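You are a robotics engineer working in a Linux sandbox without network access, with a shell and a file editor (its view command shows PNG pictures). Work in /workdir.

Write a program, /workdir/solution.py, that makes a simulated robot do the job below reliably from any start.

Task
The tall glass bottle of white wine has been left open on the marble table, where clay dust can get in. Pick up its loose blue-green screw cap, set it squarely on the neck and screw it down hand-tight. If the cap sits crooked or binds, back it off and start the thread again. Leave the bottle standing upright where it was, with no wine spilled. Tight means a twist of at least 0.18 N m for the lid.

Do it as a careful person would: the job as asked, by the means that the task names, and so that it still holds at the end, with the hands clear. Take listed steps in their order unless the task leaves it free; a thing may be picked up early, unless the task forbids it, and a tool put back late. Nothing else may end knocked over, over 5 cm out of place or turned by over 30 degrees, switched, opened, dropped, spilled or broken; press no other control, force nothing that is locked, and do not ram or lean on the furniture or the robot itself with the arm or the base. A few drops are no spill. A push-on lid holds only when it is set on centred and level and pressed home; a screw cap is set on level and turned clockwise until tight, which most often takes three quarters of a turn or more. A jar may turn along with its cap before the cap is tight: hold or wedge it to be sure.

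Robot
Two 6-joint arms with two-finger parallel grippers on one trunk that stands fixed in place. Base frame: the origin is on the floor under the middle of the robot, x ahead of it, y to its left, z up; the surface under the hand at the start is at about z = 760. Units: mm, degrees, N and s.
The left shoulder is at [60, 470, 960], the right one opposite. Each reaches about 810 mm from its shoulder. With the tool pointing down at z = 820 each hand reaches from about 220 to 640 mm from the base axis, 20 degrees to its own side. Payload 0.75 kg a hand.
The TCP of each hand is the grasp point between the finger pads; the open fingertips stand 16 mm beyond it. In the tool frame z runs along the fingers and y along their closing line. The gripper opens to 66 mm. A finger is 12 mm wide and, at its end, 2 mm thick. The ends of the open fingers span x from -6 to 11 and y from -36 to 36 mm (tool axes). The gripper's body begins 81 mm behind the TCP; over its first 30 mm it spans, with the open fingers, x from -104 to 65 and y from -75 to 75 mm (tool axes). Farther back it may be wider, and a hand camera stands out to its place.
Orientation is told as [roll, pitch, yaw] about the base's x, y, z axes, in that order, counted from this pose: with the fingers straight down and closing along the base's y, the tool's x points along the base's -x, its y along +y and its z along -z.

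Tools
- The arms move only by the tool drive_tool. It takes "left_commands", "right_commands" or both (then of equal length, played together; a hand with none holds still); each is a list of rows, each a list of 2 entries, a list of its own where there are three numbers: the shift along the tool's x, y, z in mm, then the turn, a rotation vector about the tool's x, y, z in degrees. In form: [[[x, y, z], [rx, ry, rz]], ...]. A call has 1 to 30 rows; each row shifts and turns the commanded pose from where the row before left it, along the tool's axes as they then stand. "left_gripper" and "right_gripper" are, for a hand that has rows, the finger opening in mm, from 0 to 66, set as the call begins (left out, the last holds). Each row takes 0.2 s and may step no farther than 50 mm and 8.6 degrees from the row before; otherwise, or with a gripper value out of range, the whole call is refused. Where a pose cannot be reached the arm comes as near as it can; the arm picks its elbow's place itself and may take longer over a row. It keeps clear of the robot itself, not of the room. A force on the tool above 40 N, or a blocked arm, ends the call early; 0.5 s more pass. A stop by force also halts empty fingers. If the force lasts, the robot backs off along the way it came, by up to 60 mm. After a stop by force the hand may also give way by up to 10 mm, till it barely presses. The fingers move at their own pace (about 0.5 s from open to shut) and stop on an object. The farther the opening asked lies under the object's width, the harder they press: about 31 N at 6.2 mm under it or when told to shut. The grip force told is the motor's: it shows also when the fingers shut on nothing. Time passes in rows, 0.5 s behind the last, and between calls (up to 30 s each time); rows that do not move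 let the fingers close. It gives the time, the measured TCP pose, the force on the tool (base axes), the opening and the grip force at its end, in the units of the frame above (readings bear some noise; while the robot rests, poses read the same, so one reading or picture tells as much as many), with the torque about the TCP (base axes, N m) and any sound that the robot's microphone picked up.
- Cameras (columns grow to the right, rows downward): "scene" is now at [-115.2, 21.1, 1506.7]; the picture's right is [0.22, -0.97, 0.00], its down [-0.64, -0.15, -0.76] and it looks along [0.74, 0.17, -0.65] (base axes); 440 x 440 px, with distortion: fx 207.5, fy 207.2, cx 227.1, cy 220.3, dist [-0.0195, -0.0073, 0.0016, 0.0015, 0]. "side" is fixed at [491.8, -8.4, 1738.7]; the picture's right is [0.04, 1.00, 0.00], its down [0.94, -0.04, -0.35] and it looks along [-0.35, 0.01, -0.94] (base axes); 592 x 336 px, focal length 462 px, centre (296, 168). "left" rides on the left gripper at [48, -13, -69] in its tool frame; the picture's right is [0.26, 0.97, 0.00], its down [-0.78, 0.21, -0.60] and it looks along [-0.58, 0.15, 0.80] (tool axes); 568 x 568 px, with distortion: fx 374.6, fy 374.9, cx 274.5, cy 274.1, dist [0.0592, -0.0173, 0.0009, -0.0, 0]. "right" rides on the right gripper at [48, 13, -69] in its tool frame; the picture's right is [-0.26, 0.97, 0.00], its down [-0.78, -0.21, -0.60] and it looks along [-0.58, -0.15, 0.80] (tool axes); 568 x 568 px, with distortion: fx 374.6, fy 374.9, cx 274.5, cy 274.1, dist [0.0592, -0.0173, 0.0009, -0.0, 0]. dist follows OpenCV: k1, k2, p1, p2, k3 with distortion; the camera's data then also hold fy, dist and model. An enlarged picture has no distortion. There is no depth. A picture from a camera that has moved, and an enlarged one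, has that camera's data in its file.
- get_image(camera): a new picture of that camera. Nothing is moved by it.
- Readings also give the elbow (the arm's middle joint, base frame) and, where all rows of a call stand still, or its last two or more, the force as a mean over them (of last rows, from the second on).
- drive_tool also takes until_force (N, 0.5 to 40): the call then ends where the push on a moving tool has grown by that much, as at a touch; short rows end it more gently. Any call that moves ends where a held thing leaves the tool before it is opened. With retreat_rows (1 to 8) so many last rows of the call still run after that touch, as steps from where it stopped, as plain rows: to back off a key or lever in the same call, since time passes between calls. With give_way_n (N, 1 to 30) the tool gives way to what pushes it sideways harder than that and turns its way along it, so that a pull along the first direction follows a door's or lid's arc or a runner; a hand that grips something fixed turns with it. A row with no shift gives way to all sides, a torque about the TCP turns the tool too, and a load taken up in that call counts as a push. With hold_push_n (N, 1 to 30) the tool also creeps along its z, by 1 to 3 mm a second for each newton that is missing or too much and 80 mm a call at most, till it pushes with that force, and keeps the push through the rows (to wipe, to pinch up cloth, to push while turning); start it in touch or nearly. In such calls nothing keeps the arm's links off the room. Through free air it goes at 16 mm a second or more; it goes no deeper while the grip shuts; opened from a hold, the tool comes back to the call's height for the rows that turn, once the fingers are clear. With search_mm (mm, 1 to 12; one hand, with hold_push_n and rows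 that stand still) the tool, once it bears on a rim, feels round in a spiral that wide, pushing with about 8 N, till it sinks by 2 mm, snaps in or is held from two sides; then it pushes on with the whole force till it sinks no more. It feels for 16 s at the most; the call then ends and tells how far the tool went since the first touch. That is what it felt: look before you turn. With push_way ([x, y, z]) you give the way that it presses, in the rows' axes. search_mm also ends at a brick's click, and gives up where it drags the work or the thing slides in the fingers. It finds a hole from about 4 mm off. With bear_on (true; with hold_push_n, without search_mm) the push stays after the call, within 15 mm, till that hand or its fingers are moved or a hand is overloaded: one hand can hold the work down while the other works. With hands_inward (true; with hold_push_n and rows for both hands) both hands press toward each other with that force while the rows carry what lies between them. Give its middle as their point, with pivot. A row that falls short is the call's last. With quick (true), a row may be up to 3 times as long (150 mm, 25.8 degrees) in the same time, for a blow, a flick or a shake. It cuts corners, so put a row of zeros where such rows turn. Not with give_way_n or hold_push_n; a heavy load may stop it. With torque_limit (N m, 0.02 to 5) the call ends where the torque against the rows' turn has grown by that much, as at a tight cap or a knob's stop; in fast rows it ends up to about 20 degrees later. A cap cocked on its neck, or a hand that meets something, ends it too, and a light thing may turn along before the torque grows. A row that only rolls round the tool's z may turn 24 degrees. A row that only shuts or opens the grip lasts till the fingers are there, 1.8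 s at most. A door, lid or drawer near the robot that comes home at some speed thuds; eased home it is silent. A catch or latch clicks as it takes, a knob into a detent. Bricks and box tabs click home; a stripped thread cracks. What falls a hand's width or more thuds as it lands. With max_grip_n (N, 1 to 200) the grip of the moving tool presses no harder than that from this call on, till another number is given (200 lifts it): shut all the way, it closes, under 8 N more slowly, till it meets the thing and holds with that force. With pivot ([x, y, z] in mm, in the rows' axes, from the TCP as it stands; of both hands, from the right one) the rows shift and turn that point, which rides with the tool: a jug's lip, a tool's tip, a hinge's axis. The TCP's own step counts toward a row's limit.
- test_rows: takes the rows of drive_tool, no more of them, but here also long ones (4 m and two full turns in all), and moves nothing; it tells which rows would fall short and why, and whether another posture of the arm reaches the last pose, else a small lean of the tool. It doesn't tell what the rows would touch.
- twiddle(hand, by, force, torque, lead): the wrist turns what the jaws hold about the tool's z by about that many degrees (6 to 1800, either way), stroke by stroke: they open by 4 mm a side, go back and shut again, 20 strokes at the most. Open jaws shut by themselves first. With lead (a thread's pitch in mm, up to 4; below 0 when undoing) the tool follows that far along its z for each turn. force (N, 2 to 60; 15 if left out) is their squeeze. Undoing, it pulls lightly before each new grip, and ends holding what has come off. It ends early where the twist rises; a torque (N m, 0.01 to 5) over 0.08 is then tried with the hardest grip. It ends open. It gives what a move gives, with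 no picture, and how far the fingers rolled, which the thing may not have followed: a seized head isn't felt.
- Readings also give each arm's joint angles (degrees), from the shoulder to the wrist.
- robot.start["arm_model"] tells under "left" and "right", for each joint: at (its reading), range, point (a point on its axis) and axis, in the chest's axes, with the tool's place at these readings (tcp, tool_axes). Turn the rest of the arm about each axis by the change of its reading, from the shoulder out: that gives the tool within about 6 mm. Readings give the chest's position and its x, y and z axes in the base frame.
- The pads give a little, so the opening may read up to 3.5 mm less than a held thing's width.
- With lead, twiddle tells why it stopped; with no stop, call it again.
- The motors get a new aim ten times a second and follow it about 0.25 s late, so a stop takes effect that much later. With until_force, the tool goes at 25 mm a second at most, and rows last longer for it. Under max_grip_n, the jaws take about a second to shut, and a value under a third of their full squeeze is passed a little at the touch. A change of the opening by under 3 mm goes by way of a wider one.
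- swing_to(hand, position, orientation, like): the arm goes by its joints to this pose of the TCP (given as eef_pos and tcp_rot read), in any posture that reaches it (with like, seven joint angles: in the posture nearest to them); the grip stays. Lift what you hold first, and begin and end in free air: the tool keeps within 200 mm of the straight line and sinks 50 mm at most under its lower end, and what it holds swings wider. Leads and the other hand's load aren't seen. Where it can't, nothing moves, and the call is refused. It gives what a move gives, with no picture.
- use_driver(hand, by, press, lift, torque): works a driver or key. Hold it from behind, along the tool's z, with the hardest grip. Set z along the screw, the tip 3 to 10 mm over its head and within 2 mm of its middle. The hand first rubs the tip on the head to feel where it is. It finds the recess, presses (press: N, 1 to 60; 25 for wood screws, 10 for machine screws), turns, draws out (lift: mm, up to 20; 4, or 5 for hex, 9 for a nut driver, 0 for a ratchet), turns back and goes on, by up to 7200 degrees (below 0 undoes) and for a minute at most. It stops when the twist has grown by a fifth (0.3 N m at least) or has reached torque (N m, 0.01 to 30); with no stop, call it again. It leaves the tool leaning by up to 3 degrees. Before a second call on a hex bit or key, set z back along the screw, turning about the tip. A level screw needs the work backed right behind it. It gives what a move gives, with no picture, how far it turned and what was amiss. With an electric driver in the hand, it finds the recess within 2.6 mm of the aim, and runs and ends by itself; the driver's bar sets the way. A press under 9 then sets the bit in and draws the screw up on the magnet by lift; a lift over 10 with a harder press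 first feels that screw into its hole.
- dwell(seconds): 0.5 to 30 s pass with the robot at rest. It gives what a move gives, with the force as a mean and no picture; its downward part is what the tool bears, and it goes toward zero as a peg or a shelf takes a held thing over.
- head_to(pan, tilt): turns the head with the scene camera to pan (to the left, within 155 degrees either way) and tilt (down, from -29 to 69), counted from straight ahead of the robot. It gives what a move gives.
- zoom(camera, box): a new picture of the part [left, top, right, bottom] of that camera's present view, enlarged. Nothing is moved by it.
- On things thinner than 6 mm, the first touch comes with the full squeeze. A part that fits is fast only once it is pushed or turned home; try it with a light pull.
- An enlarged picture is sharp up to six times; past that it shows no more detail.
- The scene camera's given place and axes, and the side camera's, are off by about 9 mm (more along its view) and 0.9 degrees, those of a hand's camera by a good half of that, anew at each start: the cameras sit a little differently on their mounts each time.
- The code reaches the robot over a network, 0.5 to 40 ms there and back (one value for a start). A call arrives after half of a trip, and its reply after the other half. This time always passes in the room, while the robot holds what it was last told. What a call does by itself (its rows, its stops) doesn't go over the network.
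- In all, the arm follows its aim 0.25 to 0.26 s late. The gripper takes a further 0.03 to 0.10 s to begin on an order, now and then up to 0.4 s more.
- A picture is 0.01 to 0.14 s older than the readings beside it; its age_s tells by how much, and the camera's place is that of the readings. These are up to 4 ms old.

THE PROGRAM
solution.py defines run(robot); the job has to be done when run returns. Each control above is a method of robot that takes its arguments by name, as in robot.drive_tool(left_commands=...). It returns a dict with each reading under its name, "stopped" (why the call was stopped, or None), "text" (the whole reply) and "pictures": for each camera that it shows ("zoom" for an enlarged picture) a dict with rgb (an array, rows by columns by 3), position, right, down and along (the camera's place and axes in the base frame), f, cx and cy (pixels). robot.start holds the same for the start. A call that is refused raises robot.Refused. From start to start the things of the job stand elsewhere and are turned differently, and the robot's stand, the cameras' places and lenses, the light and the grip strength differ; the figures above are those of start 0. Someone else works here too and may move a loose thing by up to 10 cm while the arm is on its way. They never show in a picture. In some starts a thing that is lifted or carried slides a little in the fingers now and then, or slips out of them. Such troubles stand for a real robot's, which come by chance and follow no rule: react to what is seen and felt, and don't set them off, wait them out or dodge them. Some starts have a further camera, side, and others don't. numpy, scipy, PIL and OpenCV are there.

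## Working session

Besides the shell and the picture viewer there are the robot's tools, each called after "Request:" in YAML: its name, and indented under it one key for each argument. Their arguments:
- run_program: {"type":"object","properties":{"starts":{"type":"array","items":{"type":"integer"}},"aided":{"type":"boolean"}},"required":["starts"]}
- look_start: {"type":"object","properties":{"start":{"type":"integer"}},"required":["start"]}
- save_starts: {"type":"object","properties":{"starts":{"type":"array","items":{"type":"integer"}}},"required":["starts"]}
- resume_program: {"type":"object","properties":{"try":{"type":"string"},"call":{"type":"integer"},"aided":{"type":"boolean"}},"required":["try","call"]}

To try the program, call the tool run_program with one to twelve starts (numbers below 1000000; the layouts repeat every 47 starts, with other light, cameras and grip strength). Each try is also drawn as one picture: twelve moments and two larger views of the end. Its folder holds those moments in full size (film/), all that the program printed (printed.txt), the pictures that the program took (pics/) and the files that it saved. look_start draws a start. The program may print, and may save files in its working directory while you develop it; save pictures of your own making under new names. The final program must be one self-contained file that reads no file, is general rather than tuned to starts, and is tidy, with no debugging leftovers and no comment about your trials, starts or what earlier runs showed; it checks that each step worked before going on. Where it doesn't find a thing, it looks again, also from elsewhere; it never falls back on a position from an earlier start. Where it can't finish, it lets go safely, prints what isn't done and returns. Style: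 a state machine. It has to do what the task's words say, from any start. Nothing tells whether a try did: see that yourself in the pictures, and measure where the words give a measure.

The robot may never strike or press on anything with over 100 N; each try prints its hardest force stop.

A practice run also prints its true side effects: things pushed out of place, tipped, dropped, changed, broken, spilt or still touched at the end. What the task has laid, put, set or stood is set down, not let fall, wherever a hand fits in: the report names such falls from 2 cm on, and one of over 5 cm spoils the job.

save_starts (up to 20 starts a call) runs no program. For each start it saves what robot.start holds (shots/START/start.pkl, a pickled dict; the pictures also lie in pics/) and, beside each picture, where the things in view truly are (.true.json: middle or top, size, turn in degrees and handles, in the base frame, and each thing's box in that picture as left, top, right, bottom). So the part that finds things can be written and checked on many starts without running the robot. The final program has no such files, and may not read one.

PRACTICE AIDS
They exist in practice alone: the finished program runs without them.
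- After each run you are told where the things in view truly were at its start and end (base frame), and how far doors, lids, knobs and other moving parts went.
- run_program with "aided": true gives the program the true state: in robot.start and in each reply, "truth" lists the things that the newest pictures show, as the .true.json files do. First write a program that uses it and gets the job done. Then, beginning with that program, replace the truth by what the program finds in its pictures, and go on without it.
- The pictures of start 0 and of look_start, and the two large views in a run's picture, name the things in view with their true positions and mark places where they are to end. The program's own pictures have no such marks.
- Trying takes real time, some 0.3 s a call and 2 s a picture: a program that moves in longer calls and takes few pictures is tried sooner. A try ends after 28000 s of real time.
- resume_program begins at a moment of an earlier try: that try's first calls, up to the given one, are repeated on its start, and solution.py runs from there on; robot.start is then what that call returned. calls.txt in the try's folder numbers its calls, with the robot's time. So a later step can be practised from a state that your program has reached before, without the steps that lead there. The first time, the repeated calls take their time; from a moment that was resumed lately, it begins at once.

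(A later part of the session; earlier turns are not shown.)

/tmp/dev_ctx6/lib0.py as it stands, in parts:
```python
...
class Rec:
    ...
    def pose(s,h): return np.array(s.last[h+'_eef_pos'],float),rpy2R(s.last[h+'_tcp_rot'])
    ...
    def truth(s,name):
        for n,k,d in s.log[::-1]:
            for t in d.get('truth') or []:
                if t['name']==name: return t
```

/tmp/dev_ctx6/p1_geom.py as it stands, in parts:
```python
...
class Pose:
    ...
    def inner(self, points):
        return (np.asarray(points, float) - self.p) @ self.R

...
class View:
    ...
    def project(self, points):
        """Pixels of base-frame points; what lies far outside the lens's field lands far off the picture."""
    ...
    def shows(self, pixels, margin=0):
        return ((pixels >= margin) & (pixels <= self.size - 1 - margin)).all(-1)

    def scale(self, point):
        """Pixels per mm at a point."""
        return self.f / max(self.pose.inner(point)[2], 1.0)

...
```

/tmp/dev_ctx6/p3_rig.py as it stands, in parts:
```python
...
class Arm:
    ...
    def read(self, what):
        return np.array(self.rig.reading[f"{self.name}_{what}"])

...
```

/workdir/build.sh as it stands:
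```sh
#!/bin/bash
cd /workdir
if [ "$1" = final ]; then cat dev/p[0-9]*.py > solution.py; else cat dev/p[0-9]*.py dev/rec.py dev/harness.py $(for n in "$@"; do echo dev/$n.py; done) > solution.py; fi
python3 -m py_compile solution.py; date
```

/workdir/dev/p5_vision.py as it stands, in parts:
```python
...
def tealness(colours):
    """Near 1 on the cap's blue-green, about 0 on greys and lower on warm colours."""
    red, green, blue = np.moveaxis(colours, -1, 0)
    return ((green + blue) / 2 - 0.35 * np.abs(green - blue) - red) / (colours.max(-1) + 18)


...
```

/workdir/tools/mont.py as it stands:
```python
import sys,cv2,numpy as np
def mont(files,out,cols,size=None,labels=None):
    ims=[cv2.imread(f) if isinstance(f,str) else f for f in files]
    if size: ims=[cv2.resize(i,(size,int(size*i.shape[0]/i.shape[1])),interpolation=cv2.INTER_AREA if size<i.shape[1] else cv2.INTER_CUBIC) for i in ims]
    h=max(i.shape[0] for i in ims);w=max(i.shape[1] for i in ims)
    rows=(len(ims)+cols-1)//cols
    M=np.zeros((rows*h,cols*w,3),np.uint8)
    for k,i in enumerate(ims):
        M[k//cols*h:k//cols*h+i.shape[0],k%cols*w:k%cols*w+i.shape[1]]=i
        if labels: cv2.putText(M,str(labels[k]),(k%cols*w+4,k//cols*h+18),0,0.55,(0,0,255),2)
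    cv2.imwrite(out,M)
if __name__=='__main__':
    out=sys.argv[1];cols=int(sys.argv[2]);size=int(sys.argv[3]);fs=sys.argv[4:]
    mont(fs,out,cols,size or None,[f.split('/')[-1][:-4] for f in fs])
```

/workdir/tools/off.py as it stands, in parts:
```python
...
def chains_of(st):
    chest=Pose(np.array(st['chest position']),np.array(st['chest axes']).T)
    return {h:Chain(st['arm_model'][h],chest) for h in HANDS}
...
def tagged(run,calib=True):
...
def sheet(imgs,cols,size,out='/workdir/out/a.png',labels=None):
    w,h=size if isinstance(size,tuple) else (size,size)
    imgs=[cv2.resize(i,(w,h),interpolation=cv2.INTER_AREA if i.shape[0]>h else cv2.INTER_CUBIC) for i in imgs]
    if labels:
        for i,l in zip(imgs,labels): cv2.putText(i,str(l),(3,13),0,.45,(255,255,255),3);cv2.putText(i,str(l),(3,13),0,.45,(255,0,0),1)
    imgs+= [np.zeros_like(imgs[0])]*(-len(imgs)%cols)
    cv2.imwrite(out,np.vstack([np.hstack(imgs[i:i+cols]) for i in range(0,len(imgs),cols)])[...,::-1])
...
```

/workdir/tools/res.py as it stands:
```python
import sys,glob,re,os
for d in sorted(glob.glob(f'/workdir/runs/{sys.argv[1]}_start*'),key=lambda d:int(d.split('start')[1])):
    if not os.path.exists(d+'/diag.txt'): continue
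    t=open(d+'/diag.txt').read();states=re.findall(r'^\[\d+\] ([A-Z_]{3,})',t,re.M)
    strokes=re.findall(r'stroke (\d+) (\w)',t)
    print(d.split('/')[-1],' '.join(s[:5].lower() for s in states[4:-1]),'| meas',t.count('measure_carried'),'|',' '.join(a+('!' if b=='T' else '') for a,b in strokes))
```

```bash
cd /workdir && grep -v "^\[[0-9]*\]      s " runs/030_start140/diag.txt | sed -n 1,50p | cut -c1-200
```

```text
[0] SURVEY t=177 B([344 63 908.0] yaw 155 tilt 0 ) C([347 144 777.0] yaw 150 tilt 90 )
[25] [-1.2, 0.3, -0.1, -0.2, 1.1, -3.0, 1.0, -1.3, -0.6, -0.2, -0.1, 0.2, -0.1, -0.1, 0.5, 3.0, -3.2, -1.4, 5.5, -2.1, -5.1, 0.7, 0.6, -0.2, 6.6, 0.6, -0.5, 0.4, 0.5, -0.0]
[25] FIND t=193 B([344 63 908.0] yaw 155 tilt 0 ) C([347 144 777.0] yaw 150 tilt 90 )
[47]      l CAP_ON_TABLE 0.16 [346.3 148.6 759.1] d [-1.9  0.2 -0.9] tilt 0.9
[48]      l anycap 0.19 [ 349.6   68.8 1036.3] d [ 5.3 -1.4 -0.9] tilt 11.6
[51]      r anycap 0.13 [ 334.7   63.3 1021.4] d [ -9.7  -6.9 -15.8] tilt 17.3
[54]      l anycap 0.01 [ 348.7   71.3 1037.2] d [4.4 1.1 0. ] tilt 0.2
[57]      r anycap 0.00 [ 344.3   70.2 1037.2] d [0. 0. 0.] tilt 0.0
[60]      l anycap 0.22 [ 353.1   56.  1028.1] d [  8.8 -14.2  -9. ] tilt 7.9
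[63]      r anycap 0.20 [ 342.5   71.3 1030. ] d [-1.8  1.1 -7.2] tilt 6.0
[66]      l anycap 0.00 [ 344.3   70.2 1037.2] d [0. 0. 0.] tilt 0.0
[69]      r anycap 0.00 [ 344.3   70.2 1037.2] d [0. 0. 0.] tilt 0.0
[69]   !! find Trouble('the cap is not to be seen')
[69] RECOVER t=224 B([344 63 908.0] yaw 155 tilt 0 ) C([347 144 777.0] yaw 150 tilt 90 )
[69] FIND t=224 B([344 63 908.0] yaw 155 tilt 0 ) C([347 144 777.0] yaw 150 tilt 90 )
[91]      l CAP_ON_TABLE 0.16 [345.6 148.9 759.8] d [-2.5  0.3 -0.2] tilt 1.3
[92]      l anycap 0.22 [ 352.9   64.8 1031.4] d [ 8.5 -5.5 -5.6] tilt 12.9
[95]      r anycap 0.11 [ 329.9   61.1 1022.9] d [-14.5  -9.2 -14.1] tilt 27.2
[98]      l anycap 0.01 [ 348.    71.1 1037. ] d [3.6 0.8 0. ] tilt 0.5
[101]      r anycap 0.00 [ 344.4   70.3 1037. ] d [-0.  0.  0.] tilt 0.0
[104]      l anycap 0.24 [ 354.5   52.6 1024.9] d [ 10.1 -17.7 -12.1] tilt 5.0
[107]      r anycap 0.21 [ 342.7   72.  1030.7] d [-1.8  1.8 -6.3] tilt 5.9
[110]      l anycap 0.00 [ 344.4   70.3 1037. ] d [0. 0. 0.] tilt 0.0
[113]      r anycap 0.00 [ 344.4   70.3 1037. ] d [0. 0. 0.] tilt 0.0
[113]   !! find Trouble('the cap is not to be seen')
[113] RECOVER t=253 B([344 63 908.0] yaw 155 tilt 0 ) C([347 144 777.0] yaw 150 tilt 90 )
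[113] FIND t=253 B([344 63 908.0] yaw 155 tilt 0 ) C([347 144 777.0] yaw 150 tilt 90 )
[135]      l CAP_ON_TABLE 0.17 [350.4 146.5 759.7] d [ 2.9 -2.3 -0.3] tilt 0.8
[136]      l anycap 0.20 [ 352.6   65.6 1032.1] d [ 8.3 -4.7 -5. ] tilt 12.0
[139]      r anycap 0.11 [ 328.4   62.6 1023.3] d [-15.9  -7.6 -13.9] tilt 27.2
[142]      l anycap 0.00 [ 344.3   70.2 1037.2] d [0. 0. 0.] tilt 0.0
[145]      r anycap 0.00 [ 344.3   70.2 1037.2] d [0. 0. 0.] tilt 0.0
[148]      l anycap 0.26 [ 355.5   50.4 1024. ] d [ 11.2 -19.8 -13.2] tilt 4.1
[151]      r anycap 0.19 [ 342.5   71.3 1030.3] d [-1.8  1.1 -6.8] tilt 6.2
[154]      l anycap 0.00 [ 344.3   70.2 1037.2] d [0. 0. 0.] tilt 0.0
[157]      r anycap 0.00 [ 344.3   70.2 1037.2] d [0. 0. 0.] tilt 0.0
[157]   !! find Trouble('the cap is not to be seen')
[157] RECOVER t=282 B([344 63 908.0] yaw 155 tilt 0 ) C([347 144 777.0] yaw 150 tilt 90 )
[157] FIND t=282 B([344 63 908.0] yaw 155 tilt 0 ) C([347 144 777.0] yaw 150 tilt 90 )
[179]      l CAP_ON_TABLE 0.16 [346.2 148.8 759.2] d [-2.4  0.5 -0.8] tilt 0.9
[180]      l anycap 0.21 [ 351.9   65.2 1032.5] d [ 7.9 -5.1 -4.8] tilt 13.7
[183]      r anycap 0.14 [ 336.7   61.  1020.7] d [ -7.3  -9.3 -16.7] tilt 17.1
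[186]      l anycap 0.04 [ 345.7   72.4 1033.8] d [ 1.7  2.2 -3.6] tilt 6.5
[189]      r anycap 0.04 [ 358.7   71.1 1048.7] d [14.6  0.9 11.3] tilt 26.9
[192]      l anycap 0.28 [ 355.6   49.7 1023.4] d [ 11.6 -20.5 -14. ] tilt 3.4
[195]      r anycap 0.20 [ 342.5   71.5 1030.5] d [-1.6  1.2 -6.9] tilt 6.0
[198]      l anycap 0.00 [ 344.1   70.2 1037.4] d [0. 0. 0.] tilt 0.0
[201]      r anycap 0.00 [ 344.1   70.2 1037.4] d [0. 0. 0.] tilt 0.0
[201]   !! find Trouble('the cap is not to be seen')
[201] RECOVER t=312 B([344 63 908.0] yaw 155 tilt 0 ) C([347 144 777.0] yaw 150 tilt 90 )
```

View /workdir/runs/030_start140/film.png

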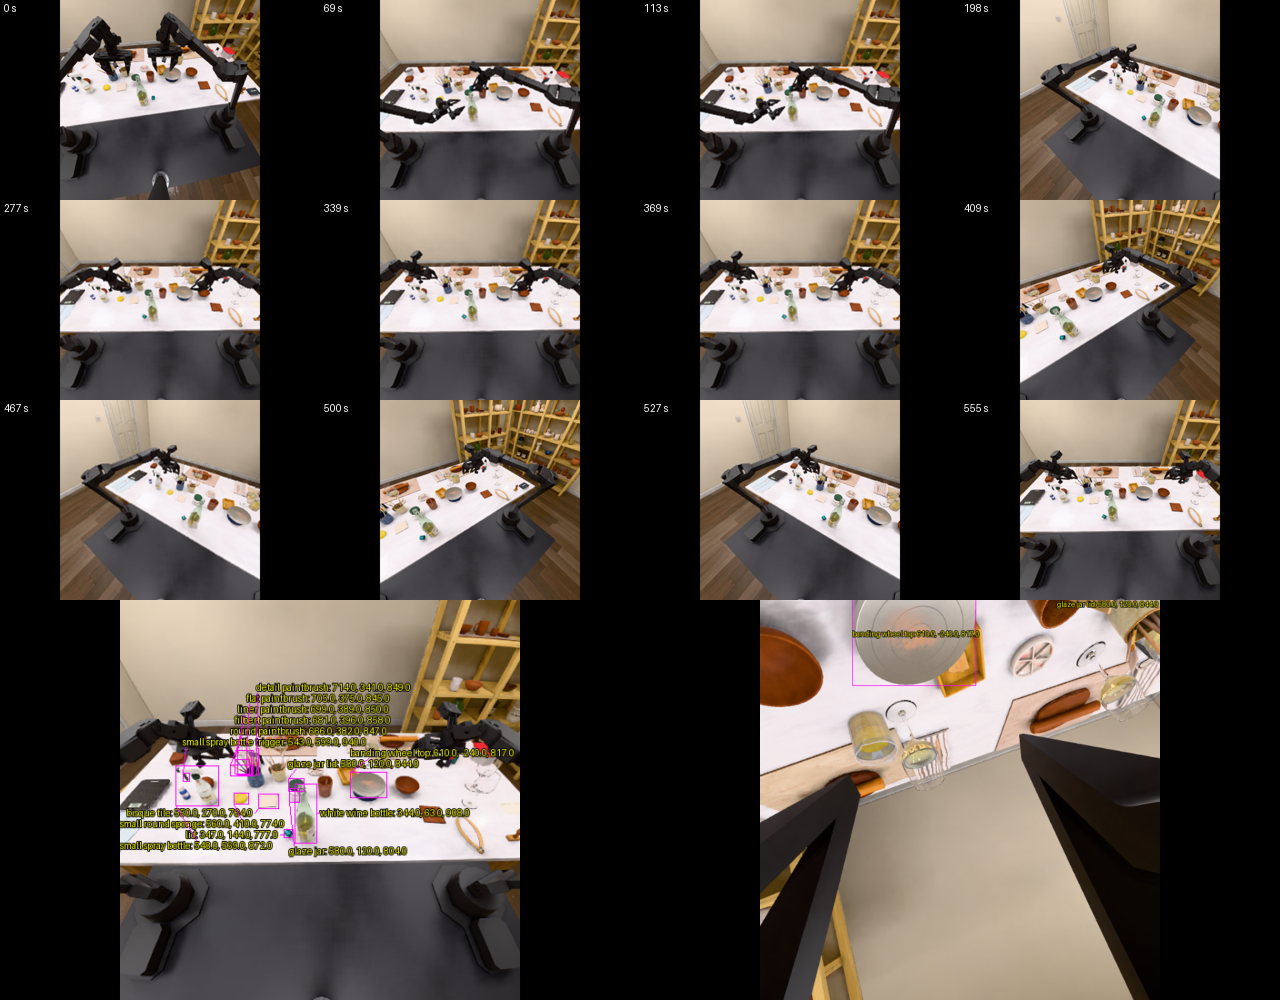

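```bash
cd /workdir && ./build.sh
```

```text
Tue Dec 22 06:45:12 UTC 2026
```

Request:
run_program:
  starts: [142,143,144,145,147,148,149,150,151,152,153,154]
  aided: false

```text
start 142: the program ran to its end; ended at 214 s after 225 calls; force stops 0; side effects: none; picture: runs/031_start142/film.png
truly, at the start (base frame, mm): white wine bottle middle [395.0, 4.0, 908.0], turned -171.0 degrees; small spray bottle trigger middle [543.0, 548.0, 940.0], turned to -0.0 degrees (shut 0.0, open 20.0); small spray bottle middle [549.0, 519.0, 872.0], turned -80.0 degrees; lid middle [370.0, -70.0, 772.0], turned 180.0 degrees; stirring stick middle [579.0, -80.0, 853.0], turned -177.0 degrees; glaze brush middle [571.0, -70.0, 854.0], turned -174.0 degrees
truly, at the end (base frame, mm): white wine bottle middle [390.0, 0.0, 908.0], turned 177.0 degrees; lid middle [390.0, 0.0, 1047.0], turned -80.0 degrees; small spray bottle trigger middle [543.0, 548.0, 940.0], turned to -0.0 degrees (shut 0.0, open 20.0); banding wheel top middle [610.0, -290.0, 817.0], turned to 0.0 degrees (shut 0.0, open 360.0); small spray bottle middle [549.0, 519.0, 872.0], turned -80.0 degrees; round paintbrush middle [666.0, 332.0, 847.0], turned -148.0 degrees; filbert paintbrush middle [682.0, 345.0, 858.0], turned -141.0 degrees; small round sponge middle [560.0, 360.0, 774.0]; stirring stick middle [579.0, -80.0, 853.0], turned -177.0 degrees; liner paintbrush middle [699.0, 338.0, 850.0], turned -132.0 degrees; bisque tile middle [550.0, 220.0, 764.0], turned -176.0 degrees; flat paintbrush middle [691.0, 339.0, 830.0], turned -144.0 degrees; banding wheel middle [610.0, -290.0, 781.0], turned 180.0 degrees; flat paintbrush middle [705.0, 325.0, 845.0],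 turned -169.0 degrees; glaze jar lid middle [580.0, 70.0, 844.0], turned -90.0 degrees; glaze brush middle [571.0, -70.0, 854.0], turned -174.0 degrees
truly, parts that move: small spray bottle trigger turns from 0 (shut) to 20 (open) degrees: -0 at the start, -0 to -0 on the way, -0 at the end; banding wheel top turns from 0 (shut) to 360 (open) degrees: 0 at the start, 0 to 0 on the way, 0 at the end
done: the cap is screwed down tight and the bottle stands upright

start 143: the program ran to its end; ended at 222 s after 240 calls; force stops 0; side effects: none; picture: runs/031_start143/film.png
truly, at the start (base frame, mm): white wine bottle middle [408.0, 55.0, 908.0], turned 3.0 degrees; lid middle [370.0, -20.0, 772.0], turned 180.0 degrees; glaze jar lid middle [580.0, 120.0, 844.0], turned -90.0 degrees; stirring stick middle [579.0, -30.0, 853.0], turned -177.0 degrees; glaze brush middle [571.0, -20.0, 854.0], turned -174.0 degrees
truly, at the end (base frame, mm): white wine bottle middle [408.0, 55.0, 908.0], turned 2.0 degrees; lid middle [408.0, 55.0, 1048.0], turned -78.0 degrees; small spray bottle trigger middle [543.0, 598.0, 940.0], turned to -0.0 degrees (shut 0.0, open 20.0); banding wheel top middle [610.0, -240.0, 817.0], turned to 0.0 degrees (shut 0.0, open 360.0); round paintbrush middle [666.0, 382.0, 847.0], turned -148.0 degrees; glaze jar lid middle [580.0, 120.0, 844.0], turned -90.0 degrees; filbert paintbrush middle [682.0, 395.0, 858.0], turned -141.0 degrees; bisque tile middle [550.0, 270.0, 764.0], turned -176.0 degrees; small spray bottle middle [549.0, 569.0, 872.0], turned -80.0 degrees; small round sponge middle [560.0, 410.0, 774.0]; liner paintbrush middle [699.0, 388.0, 850.0], turned -132.0 degrees; mop paintbrush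 middle [700.0, 328.0, 829.0], turned -162.0 degrees; flat paintbrush middle [705.0, 375.0, 845.0], turned -169.0 degrees; flat paintbrush middle [691.0, 389.0, 830.0], turned -144.0 degrees; detail paintbrush middle [715.0, 341.0, 849.0], turned -125.0 degrees; flat paintbrush middle [709.0, 334.0, 834.0], turned -163.0 degrees
truly, parts that move: small spray bottle trigger turns from 0 (shut) to 20 (open) degrees: -0 at the start, -0 to -0 on the way, -0 at the end; banding wheel top turns from 0 (shut) to 360 (open) degrees: 0 at the start, 0 to 0 on the way, 0 at the end
done: the cap is screwed down tight and the bottle stands upright

start 144: the program ran to its end; ended at 200 s after 211 calls; force stops 0; side effects: none; picture: runs/031_start144/film.png
truly, at the start (base frame, mm): white wine bottle middle [428.0, 33.0, 908.0], turned -36.0 degrees; lid middle [370.0, -70.0, 772.0], turned 180.0 degrees; glaze jar lid middle [580.0, 70.0, 844.0], turned -90.0 degrees; stirring stick middle [579.0, -80.0, 853.0], turned -177.0 degrees
truly, at the end (base frame, mm): white wine bottle middle [426.0, 33.0, 908.0], turned -37.0 degrees; lid middle [426.0, 33.0, 1048.0], turned -79.0 degrees; banding wheel top middle [610.0, -290.0, 817.0], turned to 0.0 degrees (shut 0.0, open 360.0); small spray bottle middle [549.0, 519.0, 872.0], turned -80.0 degrees; round paintbrush middle [666.0, 332.0, 847.0], turned -148.0 degrees; filbert paintbrush middle [682.0, 345.0, 858.0], turned -141.0 degrees; small round sponge middle [560.0, 360.0, 774.0]; stirring stick middle [579.0, -80.0, 853.0], turned -177.0 degrees; liner paintbrush middle [699.0, 338.0, 850.0], turned -132.0 degrees; bisque tile middle [550.0, 220.0, 764.0], turned -176.0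 degrees; flat paintbrush middle [691.0, 339.0, 830.0], turned -144.0 degrees; banding wheel middle [610.0, -290.0, 781.0], turned 180.0 degrees; flat paintbrush middle [705.0, 325.0, 845.0], turned -169.0 degrees; mop paintbrush middle [700.0, 278.0, 829.0], turned -162.0 degrees; glaze jar lid middle [580.0, 70.0, 844.0], turned -90.0 degrees; glaze brush middle [571.0, -70.0, 854.0], turned -174.0 degrees
truly, parts that move: banding wheel top turns from 0 (shut) to 360 (open) degrees: 0 at the start, 0 to 0 on the way, 0 at the end; small spray bottle trigger turns from 0 (shut) to 20 (open) degrees: -0 at the start, -0 to -0 on the way, -0 at the end
done: the cap is screwed down tight and the bottle stands upright

start 145: the program ran to its end; ended at 205 s after 212 calls; force stops 0; side effects: none; picture: runs/031_start145/film.png
truly, at the start (base frame, mm): white wine bottle middle [402.0, 67.0, 908.0], turned 128.0 degrees; lid middle [370.0, -120.0, 772.0], turned 180.0 degrees; stirring stick middle [579.0, -130.0, 853.0], turned -177.0 degrees; glaze brush middle [571.0, -120.0, 854.0], turned -174.0 degrees; glaze jar lid middle [580.0, 20.0, 844.0], turned -90.0 degrees
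truly, at the end (base frame, mm): white wine bottle middle [401.0, 66.0, 908.0], turned 125.0 degrees; lid middle [401.0, 66.0, 1047.0], turned -87.0 degrees; small spray bottle trigger middle [543.0, 498.0, 940.0], turned to -0.0 degrees (shut 0.0, open 20.0); small spray bottle middle [549.0, 469.0, 872.0], turned -80.0 degrees; banding wheel top middle [610.0, -340.0, 817.0], turned to 0.0 degrees (shut 0.0, open 360.0); stirring stick middle [579.0, -130.0, 853.0], turned -177.0 degrees; round paintbrush middle [666.0, 282.0, 847.0], turned -148.0 degrees; filbert paintbrush middle [682.0, 295.0, 858.0], turned -141.0 degrees; glaze brush middle [571.0, -120.0, 854.0], turned -174.0 degrees; small round sponge middle [560.0, 310.0, 774.0]; liner paintbrush middle [699.0, 288.0, 850.0], turned -132.0 degrees; flat paintbrush middle [691.0, 289.0, 830.0], turned -144.0 degrees; banding wheel middle [610.0, -340.0, 781.0], turned 180.0 degrees; flat paintbrush middle [705.0, 275.0, 845.0], turned -169.0 degrees; bisque tile middle [550.0, 170.0, 764.0], turned -176.0 degrees; mop paintbrush middle [700.0, 228.0, 829.0], turned -162.0 degrees
truly, parts that move: small spray bottle trigger turns from 0 (shut) to 20 (open) degrees: -0 at the start, -0 to -0 on the way, -0 at the end; banding wheel top turns from 0 (shut) to 360 (open) degrees: 0 at the start, 0 to 0 on the way, 0 at the end
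done: the cap is screwed down tight and the bottle stands upright

start 147: the program ran to its end; ended at 217 s after 218 calls; force stops 0; side effects: none; picture: runs/031_start147/film.png
truly, at the start (base frame, mm): white wine bottle middle [388.0, 191.0, 908.0], turned -158.0 degrees; unfired clay tile middle [450.0, -535.0, 765.0], turned 174.0 degrees; calliper leg middle [329.0, -647.0, 766.0], turned to 0.0 degrees (shut 0.0, open 60.0); calliper wing nut middle [255.0, -670.0, 774.0], turned to 0.0 degrees (shut 0.0, open 180.0); glaze jar lid middle [580.0, 120.0, 844.0], turned -90.0 degrees
truly, at the end (base frame, mm): white wine bottle middle [388.0, 191.0, 908.0], turned -158.0 degrees; lid middle [388.0, 191.0, 1048.0], turned -135.0 degrees; small spray bottle trigger middle [543.0, 599.0, 940.0], turned to -0.0 degrees (shut 0.0, open 20.0); banding wheel top middle [610.0, -240.0, 817.0], turned to 0.0 degrees (shut 0.0, open 360.0); round paintbrush middle [666.0, 382.0, 847.0], turned -148.0 degrees; glaze jar lid middle [580.0, 120.0, 844.0], turned -90.0 degrees; filbert paintbrush middle [681.0, 396.0, 858.0], turned -141.0 degrees; small spray bottle middle [548.0, 569.0, 872.0], turned -80.0 degrees; bisque tile middle [550.0, 270.0, 764.0], turned -176.0 degrees; small round sponge middle [560.0, 410.0, 774.0]; liner paintbrush middle [699.0, 389.0, 850.0], turned -132.0 degrees; mop paintbrush middle [700.0, 329.0, 829.0], turned -162.0 degrees; flat paintbrush middle [691.0, 389.0, 830.0], turned -144.0 degrees; flat paintbrush middle [705.0, 375.0, 845.0], turned -169.0 degrees; detail paintbrush middle [714.0, 341.0, 849.0], turned -125.0 degrees; banding wheel middle [610.0, -240.0, 781.0], turned 180.0 degrees
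truly, parts that move: calliper leg turns from 0 (shut) to 60 (open) degrees: 0 at the start, 0 to 0 on the way, 0 at the end; calliper wing nut turns from 0 (shut) to 180 (open) degrees: 0 at the start, 0 to 0 on the way, 0 at the end; banding wheel top turns from 0 (shut) to 360 (open) degrees: 0 at the start, 0 to 0 on the way, 0 at the end; small spray bottle trigger turns from 0 (shut) to 20 (open) degrees: -0 at the start, -0 to -0 on the way, -0 at the end
done: the cap is screwed down tight and the bottle stands upright

start 148: the program ran to its end; ended at 219 s after 222 calls; force stops 0; side effects: none; picture: runs/031_start148/film.png
truly, at the start (base frame, mm): white wine bottle middle [391.0, 165.0, 908.0], turned -20.0 degrees; unfired clay tile middle [450.0, -535.0, 765.0], turned 174.0 degrees; glaze jar lid middle [580.0, 120.0, 844.0], turned -90.0 degrees; calliper leg middle [329.0, -647.0, 766.0], turned to 0.0 degrees (shut 0.0, open 60.0); calliper wing nut middle [255.0, -670.0, 774.0], turned to 0.0 degrees (shut 0.0, open 180.0); lid middle [370.0, -20.0, 772.0], turned -180.0 degrees
truly, at the end (base frame, mm): white wine bottle middle [391.0, 165.0, 908.0], turned -22.0 degrees; lid middle [391.0, 165.0, 1048.0], turned -139.0 degrees; small spray bottle trigger middle [543.0, 599.0, 940.0], turned to -0.0 degrees (shut 0.0, open 20.0); round paintbrush middle [666.0, 382.0, 847.0], turned -148.0 degrees; glaze jar lid middle [580.0, 120.0, 844.0], turned -90.0 degrees; banding wheel top middle [610.0, -240.0, 817.0], turned to 0.0 degrees (shut 0.0, open 360.0); filbert paintbrush middle [681.0, 396.0, 858.0], turned -141.0 degrees; bisque tile middle [550.0, 270.0, 764.0], turned -176.0 degrees; small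 round sponge middle [560.0, 410.0, 774.0]; small spray bottle middle [548.0, 569.0, 872.0], turned -80.0 degrees; liner paintbrush middle [699.0, 389.0, 850.0], turned -132.0 degrees; mop paintbrush middle [700.0, 329.0, 829.0], turned -162.0 degrees; flat paintbrush middle [705.0, 375.0, 845.0], turned -169.0 degrees; flat paintbrush middle [691.0, 389.0, 830.0], turned -144.0 degrees; detail paintbrush middle [714.0, 341.0, 849.0], turned -125.0 degrees; flat paintbrush middle [709.0, 334.0, 834.0], turned -163.0 degrees
truly, parts that move: calliper leg turns from 0 (shut) to 60 (open) degrees: 0 at the start, 0 to 0 on the way, 0 at the end; calliper wing nut turns from 0 (shut) to 180 (open) degrees: 0 at the start, 0 to 0 on the way, 0 at the end; small spray bottle trigger turns from 0 (shut) to 20 (open) degrees: -0 at the start, -0 to -0 on the way, -0 at the end; banding wheel top turns from 0 (shut) to 360 (open) degrees: 0 at the start, 0 to 0 on the way, 0 at the end
done: the cap is screwed down tight and the bottle stands upright

start 149: the program ran to its end; ended at 213 s after 229 calls; force stops 0; side effects: none; picture: runs/031_start149/film.png
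truly, at the start (base frame, mm): white wine bottle middle [393.0, 91.0, 908.0], turned -106.0 degrees; lid middle [370.0, -120.0, 772.0], turned 180.0 degrees; stirring stick middle [579.0, -130.0, 853.0], turned -177.0 degrees; glaze brush middle [571.0, -120.0, 854.0], turned -174.0 degrees
truly, at the end (base frame, mm): white wine bottle middle [392.0, 90.0, 908.0], turned -107.0 degrees; lid middle [392.0, 90.0, 1048.0], turned -66.0 degrees; small spray bottle middle [549.0, 469.0, 872.0], turned -80.0 degrees; banding wheel top middle [610.0, -340.0, 817.0], turned to 0.0 degrees (shut 0.0, open 360.0); stirring stick middle [579.0, -130.0, 853.0], turned -177.0 degrees; round paintbrush middle [666.0, 282.0, 847.0], turned -148.0 degrees; filbert paintbrush middle [682.0, 295.0, 858.0], turned -141.0 degrees; glaze brush middle [571.0, -120.0, 854.0], turned -174.0 degrees; small round sponge middle [560.0, 310.0, 774.0]; liner paintbrush middle [699.0, 288.0, 850.0], turned -132.0 degrees; flat paintbrush middle [691.0, 289.0, 830.0], turned -144.0 degrees; flat paintbrush middle [705.0, 275.0, 845.0], turned -169.0 degrees; banding wheel middle [610.0, -340.0, 781.0], turned 180.0 degrees; mop paintbrush middle [700.0, 228.0, 829.0], turned -162.0 degrees; round paintbrush middle [705.0, 270.0, 834.0], turned -117.0 degrees; bisque tile middle [550.0, 170.0, 764.0], turned -176.0 degrees
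truly, parts that move: small spray bottle trigger turns from 0 (shut) to 20 (open) degrees: -0 at the start, -0 to -0 on the way, -0 at the end; banding wheel top turns from 0 (shut) to 360 (open) degrees: 0 at the start, 0 to 0 on the way, 0 at the end
done: the cap is screwed down tight and the bottle stands upright

start 150: the program ran to its end; ended at 199 s after 215 calls; force stops 0; side effects: none; picture: runs/031_start150/film.png
truly, at the start (base frame, mm): white wine bottle middle [474.0, -39.0, 908.0], turned -91.0 degrees; lid middle [370.0, -120.0, 772.0], turned 180.0 degrees; stirring stick middle [579.0, -130.0, 853.0], turned -177.0 degrees; glaze jar lid middle [580.0, 20.0, 844.0], turned -90.0 degrees; glaze brush middle [571.0, -120.0, 854.0], turned -174.0 degrees
truly, at the end (base frame, mm): white wine bottle middle [475.0, -39.0, 908.0], turned -90.0 degrees; lid middle [475.0, -39.0, 1048.0], turned -62.0 degrees; small spray bottle middle [549.0, 469.0, 872.0], turned -80.0 degrees; banding wheel top middle [610.0, -340.0, 817.0], turned to 0.0 degrees (shut 0.0, open 360.0); round paintbrush middle [666.0, 282.0, 847.0], turned -148.0 degrees; filbert paintbrush middle [682.0, 295.0, 858.0], turned -141.0 degrees; stirring stick middle [579.0, -130.0, 853.0], turned -177.0 degrees; small round sponge middle [560.0, 310.0, 774.0]; glaze brush middle [571.0, -120.0, 854.0], turned -174.0 degrees; liner paintbrush middle [699.0, 288.0, 850.0], turned -132.0 degrees; flat paintbrush middle [691.0, 289.0, 830.0], turned -144.0 degrees; flat paintbrush middle [705.0, 275.0, 845.0], turned -169.0 degrees; banding wheel middle [610.0, -340.0, 781.0], turned 180.0 degrees; bisque tile middle [550.0, 170.0, 764.0], turned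 -176.0 degrees; mop paintbrush middle [700.0, 228.0, 829.0], turned -162.0 degrees; round paintbrush middle [705.0, 270.0, 834.0], turned -117.0 degrees
truly, parts that move: banding wheel top turns from 0 (shut) to 360 (open) degrees: 0 at the start, 0 to 0 on the way, 0 at the end; small spray bottle trigger turns from 0 (shut) to 20 (open) degrees: -0 at the start, -0 to -0 on the way, -0 at the end
done: the cap is screwed down tight and the bottle stands upright

start 151: the program ran to its end; ended at 221 s after 241 calls; force stops 0; side effects: none; picture: runs/031_start151/film.png
truly, at the start (base frame, mm): white wine bottle middle [360.0, 60.0, 908.0], turned -10.0 degrees; glaze jar lid middle [580.0, 70.0, 844.0], turned -90.0 degrees; unfired clay tile middle [450.0, -585.0, 765.0], turned 174.0 degrees
truly, at the end (base frame, mm): white wine bottle middle [358.0, 60.0, 908.0], turned -16.0 degrees; lid middle [358.0, 60.0, 1048.0], turned -65.0 degrees; small spray bottle trigger middle [543.0, 549.0, 940.0], turned to -0.0 degrees (shut 0.0, open 20.0); small spray bottle middle [548.0, 519.0, 872.0], turned -80.0 degrees; round paintbrush middle [666.0, 332.0, 847.0], turned -148.0 degrees; banding wheel top middle [610.0, -290.0, 817.0], turned to 0.0 degrees (shut 0.0, open 360.0); filbert paintbrush middle [681.0, 346.0, 858.0], turned -141.0 degrees; small round sponge middle [560.0, 360.0, 774.0]; liner paintbrush middle [699.0, 339.0, 850.0], turned -132.0 degrees; bisque tile middle [550.0, 220.0, 764.0], turned -176.0 degrees; stirring stick middle [579.0, -80.0, 853.0], turned -177.0 degrees; flat paintbrush middle [691.0, 339.0, 830.0], turned -144.0 degrees; flat paintbrush middle [705.0, 325.0, 845.0], turned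 -169.0 degrees; mop paintbrush middle [700.0, 279.0, 829.0], turned -162.0 degrees; glaze jar lid middle [580.0, 70.0, 844.0], turned -90.0 degrees; detail paintbrush middle [714.0, 291.0, 849.0], turned -125.0 degrees
truly, parts that move: small spray bottle trigger turns from 0 (shut) to 20 (open) degrees: -0 at the start, -0 to -0 on the way, -0 at the end; banding wheel top turns from 0 (shut) to 360 (open) degrees: 0 at the start, 0 to 0 on the way, 0 at the end
done: the cap is screwed down tight and the bottle stands upright

start 152: the program ran to its end; ended at 206 s after 217 calls; force stops 0; side effects: none; picture: runs/031_start152/film.png
truly, at the start (base frame, mm): white wine bottle middle [479.0, 17.0, 908.0], turned -75.0 degrees; lid middle [370.0, -70.0, 772.0], turned 180.0 degrees; glaze jar lid middle [580.0, 70.0, 844.0], turned -90.0 degrees; stirring stick middle [579.0, -80.0, 853.0], turned -177.0 degrees
truly, at the end (base frame, mm): white wine bottle middle [478.0, 17.0, 908.0], turned -76.0 degrees; lid middle [478.0, 17.0, 1048.0], turned -89.0 degrees; small spray bottle trigger middle [543.0, 548.0, 940.0], turned to -0.0 degrees (shut 0.0, open 20.0); small spray bottle middle [549.0, 519.0, 872.0], turned -80.0 degrees; banding wheel top middle [610.0, -290.0, 817.0], turned to 0.0 degrees (shut 0.0, open 360.0); round paintbrush middle [666.0, 332.0, 847.0], turned -148.0 degrees; filbert paintbrush middle [682.0, 345.0, 858.0], turned -141.0 degrees; small round sponge middle [560.0, 360.0, 774.0]; stirring stick middle [579.0, -80.0, 853.0], turned -177.0 degrees; liner paintbrush middle [699.0, 338.0, 850.0], turned -132.0 degrees; bisque tile middle [550.0, 220.0, 764.0], turned -176.0 degrees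; flat paintbrush middle [691.0, 339.0, 830.0], turned -144.0 degrees; flat paintbrush middle [705.0, 325.0, 845.0], turned -169.0 degrees; banding wheel middle [610.0, -290.0, 781.0], turned 180.0 degrees; mop paintbrush middle [700.0, 278.0, 829.0], turned -162.0 degrees; glaze jar lid middle [580.0, 70.0, 844.0], turned -90.0 degrees
truly, parts that move: banding wheel top turns from 0 (shut) to 360 (open) degrees: 0 at the start, 0 to 0 on the way, 0 at the end; small spray bottle trigger turns from 0 (shut) to 20 (open) degrees: -0 at the start, -0 to -0 on the way, -0 at the end
done: the cap is screwed down tight and the bottle stands upright

start 153: the program ran to its end; ended at 217 s after 230 calls; force stops 0; side effects: none; picture: runs/031_start153/film.png
truly, at the start (base frame, mm): white wine bottle middle [450.0, 104.0, 908.0], turned 145.0 degrees; lid middle [370.0, -70.0, 772.0], turned 180.0 degrees; stirring stick middle [579.0, -80.0, 853.0], turned -177.0 degrees; glaze jar lid middle [580.0, 70.0, 844.0], turned -90.0 degrees; glaze brush middle [571.0, -70.0, 854.0], turned -174.0 degrees
truly, at the end (base frame, mm): white wine bottle middle [451.0, 104.0, 908.0], turned 144.0 degrees; lid middle [451.0, 104.0, 1048.0], turned -126.0 degrees; small spray bottle middle [549.0, 519.0, 872.0], turned -80.0 degrees; round paintbrush middle [666.0, 332.0, 847.0], turned -148.0 degrees; filbert paintbrush middle [682.0, 345.0, 858.0], turned -141.0 degrees; banding wheel top middle [610.0, -290.0, 817.0], turned to 0.0 degrees (shut 0.0, open 360.0); small round sponge middle [560.0, 360.0, 774.0]; liner paintbrush middle [699.0, 338.0, 850.0], turned -132.0 degrees; bisque tile middle [550.0, 220.0, 764.0], turned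 -176.0 degrees; flat paintbrush middle [705.0, 325.0, 845.0], turned -169.0 degrees; stirring stick middle [579.0, -80.0, 853.0], turned -177.0 degrees; mop paintbrush middle [700.0, 278.0, 829.0], turned -162.0 degrees; detail paintbrush middle [715.0, 291.0, 849.0], turned -125.0 degrees; glaze jar lid middle [580.0, 70.0, 844.0], turned -90.0 degrees; round paintbrush middle [705.0, 320.0, 834.0], turned -117.0 degrees; round paintbrush middle [711.0, 305.0, 836.0], turned 170.0 degrees
truly, parts that move: banding wheel top turns from 0 (shut) to 360 (open) degrees: 0 at the start, 0 to 0 on the way, 0 at the end; small spray bottle trigger turns from 0 (shut) to 20 (open) degrees: -0 at the start, -0 to -0 on the way, -0 at the end
the cap did not go down on the neck
done: the cap is screwed down tight and the bottle stands upright

start 154: the program ran to its end; ended at 211 s after 228 calls; force stops 0; side effects: none; picture: runs/031_start154/film.png
truly, at the start (base frame, mm): white wine bottle middle [449.0, 102.0, 908.0], turned 104.0 degrees; lid middle [370.0, -70.0, 772.0], turned -180.0 degrees; glaze jar lid middle [580.0, 70.0, 844.0], turned -90.0 degrees; stirring stick middle [579.0, -80.0, 853.0], turned -177.0 degrees; glaze brush middle [571.0, -70.0, 854.0], turned -174.0 degrees
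truly, at the end (base frame, mm): white wine bottle middle [449.0, 101.0, 908.0], turned 103.0 degrees; lid middle [449.0, 101.0, 1048.0], turned -128.0 degrees; small spray bottle trigger middle [543.0, 549.0, 940.0], turned to -0.0 degrees (shut 0.0, open 20.0); round paintbrush middle [666.0, 332.0, 847.0], turned -148.0 degrees; small spray bottle middle [548.0, 519.0, 872.0], turned -80.0 degrees; banding wheel top middle [610.0, -290.0, 817.0], turned to 0.0 degrees (shut 0.0, open 360.0); filbert paintbrush middle [681.0, 346.0, 858.0], turned -141.0 degrees; small round sponge middle [560.0, 360.0, 774.0]; bisque tile middle [550.0, 220.0, 764.0], turned -176.0 degrees; liner paintbrush middle [699.0, 339.0, 850.0], turned -132.0 degrees; glaze jar lid middle [580.0, 70.0, 844.0], turned -90.0 degrees; flat paintbrush middle [705.0, 325.0, 845.0], turned -169.0 degrees; mop paintbrush middle [700.0, 279.0, 829.0], turned -162.0 degrees; stirring stick middle [579.0, -80.0, 853.0], turned -177.0 degrees; detail paintbrush middle [714.0, 291.0, 849.0], turned -125.0 degrees; round paintbrush middle [705.0, 320.0, 834.0], turned -117.0 degrees
truly, parts that move: small spray bottle trigger turns from 0 (shut) to 20 (open) degrees: -0 at the start, -0 to -0 on the way, -0 at the end; banding wheel top turns from 0 (shut) to 360 (open) degrees: 0 at the start, 0 to 0 on the way, 0 at the end
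the cap did not go down on the neck
done: the cap is screwed down tight and the bottle stands upright
```

```bash
cd /workdir && python3 tools/res.py 031; grep -h "PLAN" runs/031_start142/diag.txt | tail -1; grep -E "stroke|measure_on" runs/031_start142/diag.txt | cut -c1-170; for s in 143 145 150 151; do echo $s; grep -E "stroke .* True|measure_on" runs/031_start$s/diag.txt | cut -c1-150; done; grep -h "second view" runs/031_*/diag.txt | awk '{$1="";print}' | sort | uniq | awk 'NR%4==0'
```

```text
031_start142 carry watch align seat hold screw inspe finis | meas 3 | 50 50 50 50 50 29! 14!
031_start143 carry watch align seat hold screw inspe finis | meas 5 | 50 50 50 50 50 21! 7!
031_start144 carry watch align seat hold screw inspe finis | meas 4 | 50 50 50 50 50 21! 7!
031_start145 carry watch align seat hold screw inspe finis | meas 3 | 50 50 50 50 50 36! 14!
031_start147 carry watch align seat hold screw inspe finis | meas 3 | 50 50 50 50 50 29! 7!
031_start148 carry watch align seat hold screw inspe finis | meas 3 | 50 50 50 50 50 36! 7!
031_start149 carry watch align seat hold screw inspe finis | meas 3 | 50 50 50 50 50 14! 7!
031_start150 carry watch align seat hold screw inspe finis | meas 3 | 50 50 50 50 50 14! 7!
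031_start151 carry watch align seat hold screw inspe finis | meas 3 | 50 50 50 50 50 21! 21!
031_start152 carry watch align seat hold screw inspe finis | meas 3 | 50 50 50 50 50 29! 7!
031_start153 carry watch align seat lift_ align seat hold screw inspe finis | meas 6 | 50 50 50 50 50 14! 14!
031_start154 carry watch align seat lift_ align seat hold screw inspe finis | meas 5 | 50 50 50 50 50 14! 7!
[44]    PLAN right 45 [84. 34.] [-54.  90.   0.] 63 seat 79
[88]    measure_on_neck 17.2 0.45 BNone CNone
[92]    measure_on_neck 17.2 0.21 BNone CNone
[131]    stroke 50 False [0.07 0.03 0.08 0.04 0.05 0.06 0.04] 32.2 32.9 drift [-1.5 -1.2 -0.9] BNone CNone
[147]    stroke 50 False [0.04 0.07 0.09 0.02 0.06 0.09 0.08] 31.6 32.0 drift [-1.5 -1.2 -0.9] BNone CNone
[166]    stroke 50 False [0.04 0.03 0.   0.02 0.06 0.05 0.01] 31.4 32.6 drift [-1.5 -1.2 -0.9] BNone CNone
[181]    stroke 50 False [ 0.03  0.05  0.07 -0.01  0.08  0.03  0.05] 31.2 32.6 drift [-1.5 -1.2 -0.9] BNone CNone
[194]    stroke 50 False [ 0.04  0.02  0.05  0.07 -0.06  0.11  0.04] 31.2 33.1 drift [-1.5 -1.2 -0.9] BNone CNone
[204]    stroke 29 True [0.15 0.24 0.25 0.32] 31.5 33.1 drift [-1.5 -1.2 -0.9] BNone CNone
[213]    stroke 14 True [0.28 0.38] 31.2 32.9 drift [-1.5 -1.2 -0.9] BNone CNone
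[219]    measure_on_neck 20.2 0.28 BNone CNone
143
[119]    measure_on_neck 17.2 0.58 BNone CNone
[123]    measure_on_neck 17.2 0.48 BNone CNone
[217]    stroke 21 True [0.22 0.28 0.23] 31.5 31.1 drift [0.8 0.2 0.2] BNone CNone
[228]    stroke 7 True [0.36] 31.4 30.7 drift [0.8 0.2 0.2] BNone CNone
[234]    measure_on_neck 20.0 0.48 BNone CNone
145
[91]    measure_on_neck 17.2 0.13 BNone CNone
[95]    measure_on_neck 17.2 0.3 BNone CNone
[192]    stroke 36 True [0.06 0.14 0.2  0.26 0.31] 31.5 29.3 drift [-0.2 -0.4  0.2] BNone CNone
[200]    stroke 14 True [0.27 0.35] 31.5 29.0 drift [-0.2 -0.4  0.2] BNone CNone
[206]    measure_on_neck 20.2 0.23 BNone CNone
150
[96]    measure_on_neck 17.0 0.57 BNone CNone
[100]    measure_on_neck 17.2 0.05 BNone CNone
[194]    stroke 14 True [0.21 0.31] 31.9 32.7 drift [-0.1  0.3 -0.8] BNone CNone
[203]    stroke 7 True [0.33] 31.6 31.4 drift [-0.1  0.3 -0.8] BNone CNone
[209]    measure_on_neck 20.2 0.18 BNone CNone
151
[99]    measure_on_neck 17.2 0.17 BNone CNone
[103]    measure_on_neck 17.2 0.09 BNone CNone
[212]    stroke 21 True [0.18 0.26 0.33] 31.6 25.8 drift [ 0.  -0.5 -0. ] BNone CNone
[229]    stroke 21 True [0.22 0.25 0.33] 31.5 26.0 drift [ 0.  -0.5 -0. ] BNone CNone
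[235]    measure_on_neck 20.4 0.64 BNone CNone
 second view changes [ 0.2 -0.3 0.2]
 second view changes [ 0.6 -0.9 0.6]
 second view changes [ 1.1 -1.3 1.1]
 second view changes [-0.1 0.2 -0.2]
 second view changes [-0.6 -0.9 -0.8]
 second view changes [-0.8 1.2 -1. ]
 second view changes [0.1 0.2 0.2]
 second view changes [0.8 0.8 0.8]
 second view changes [1.3 1.5 1.4]
```

```bash
cd /workdir && cat > /tmp/j.py <<'EOF'
exec(open('/workdir/tools/off.py').read())
L,V,c=tagged('030_start140');ims=[];labs=[]
print(V[-1].truth['lid'])
C=np.array([347,144,777.])
for v in V:
    if v.k<70:
        px=v.project(C)
        if v.shows(px,5) and v.pose.inner(C)[2]>0:
            h=max(int(35*v.scale(C)),8);im=cv2.getRectSubPix(v.rgb,(2*h,2*h),tuple(px))
            if (tealness(im.astype(float))>.3).mean()>.03: ims.append(im);labs.append(f'{v.k}{v.camera[0]} {v.scale(C):.1f}')
sheet(ims[:18],6,220,labels=labs)
print(chains_of(L[0][2])['left'].limits)
EOF
python3 /tmp/j.py
```

```text
{'name': 'lid', 'centre': [347.0, 144.0, 777.0], 'size': [33.0, 33.0, 24.0], 'yaw': 150.0, 'tilt': 90, 'foot_top_z': [759.0, 794.0]}
[[-175.  175.]
 [-104.   70.]
 [   2.  178.]
 [-175.  175.]
 [-105.  126.]
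 [-175.  175.]]
```

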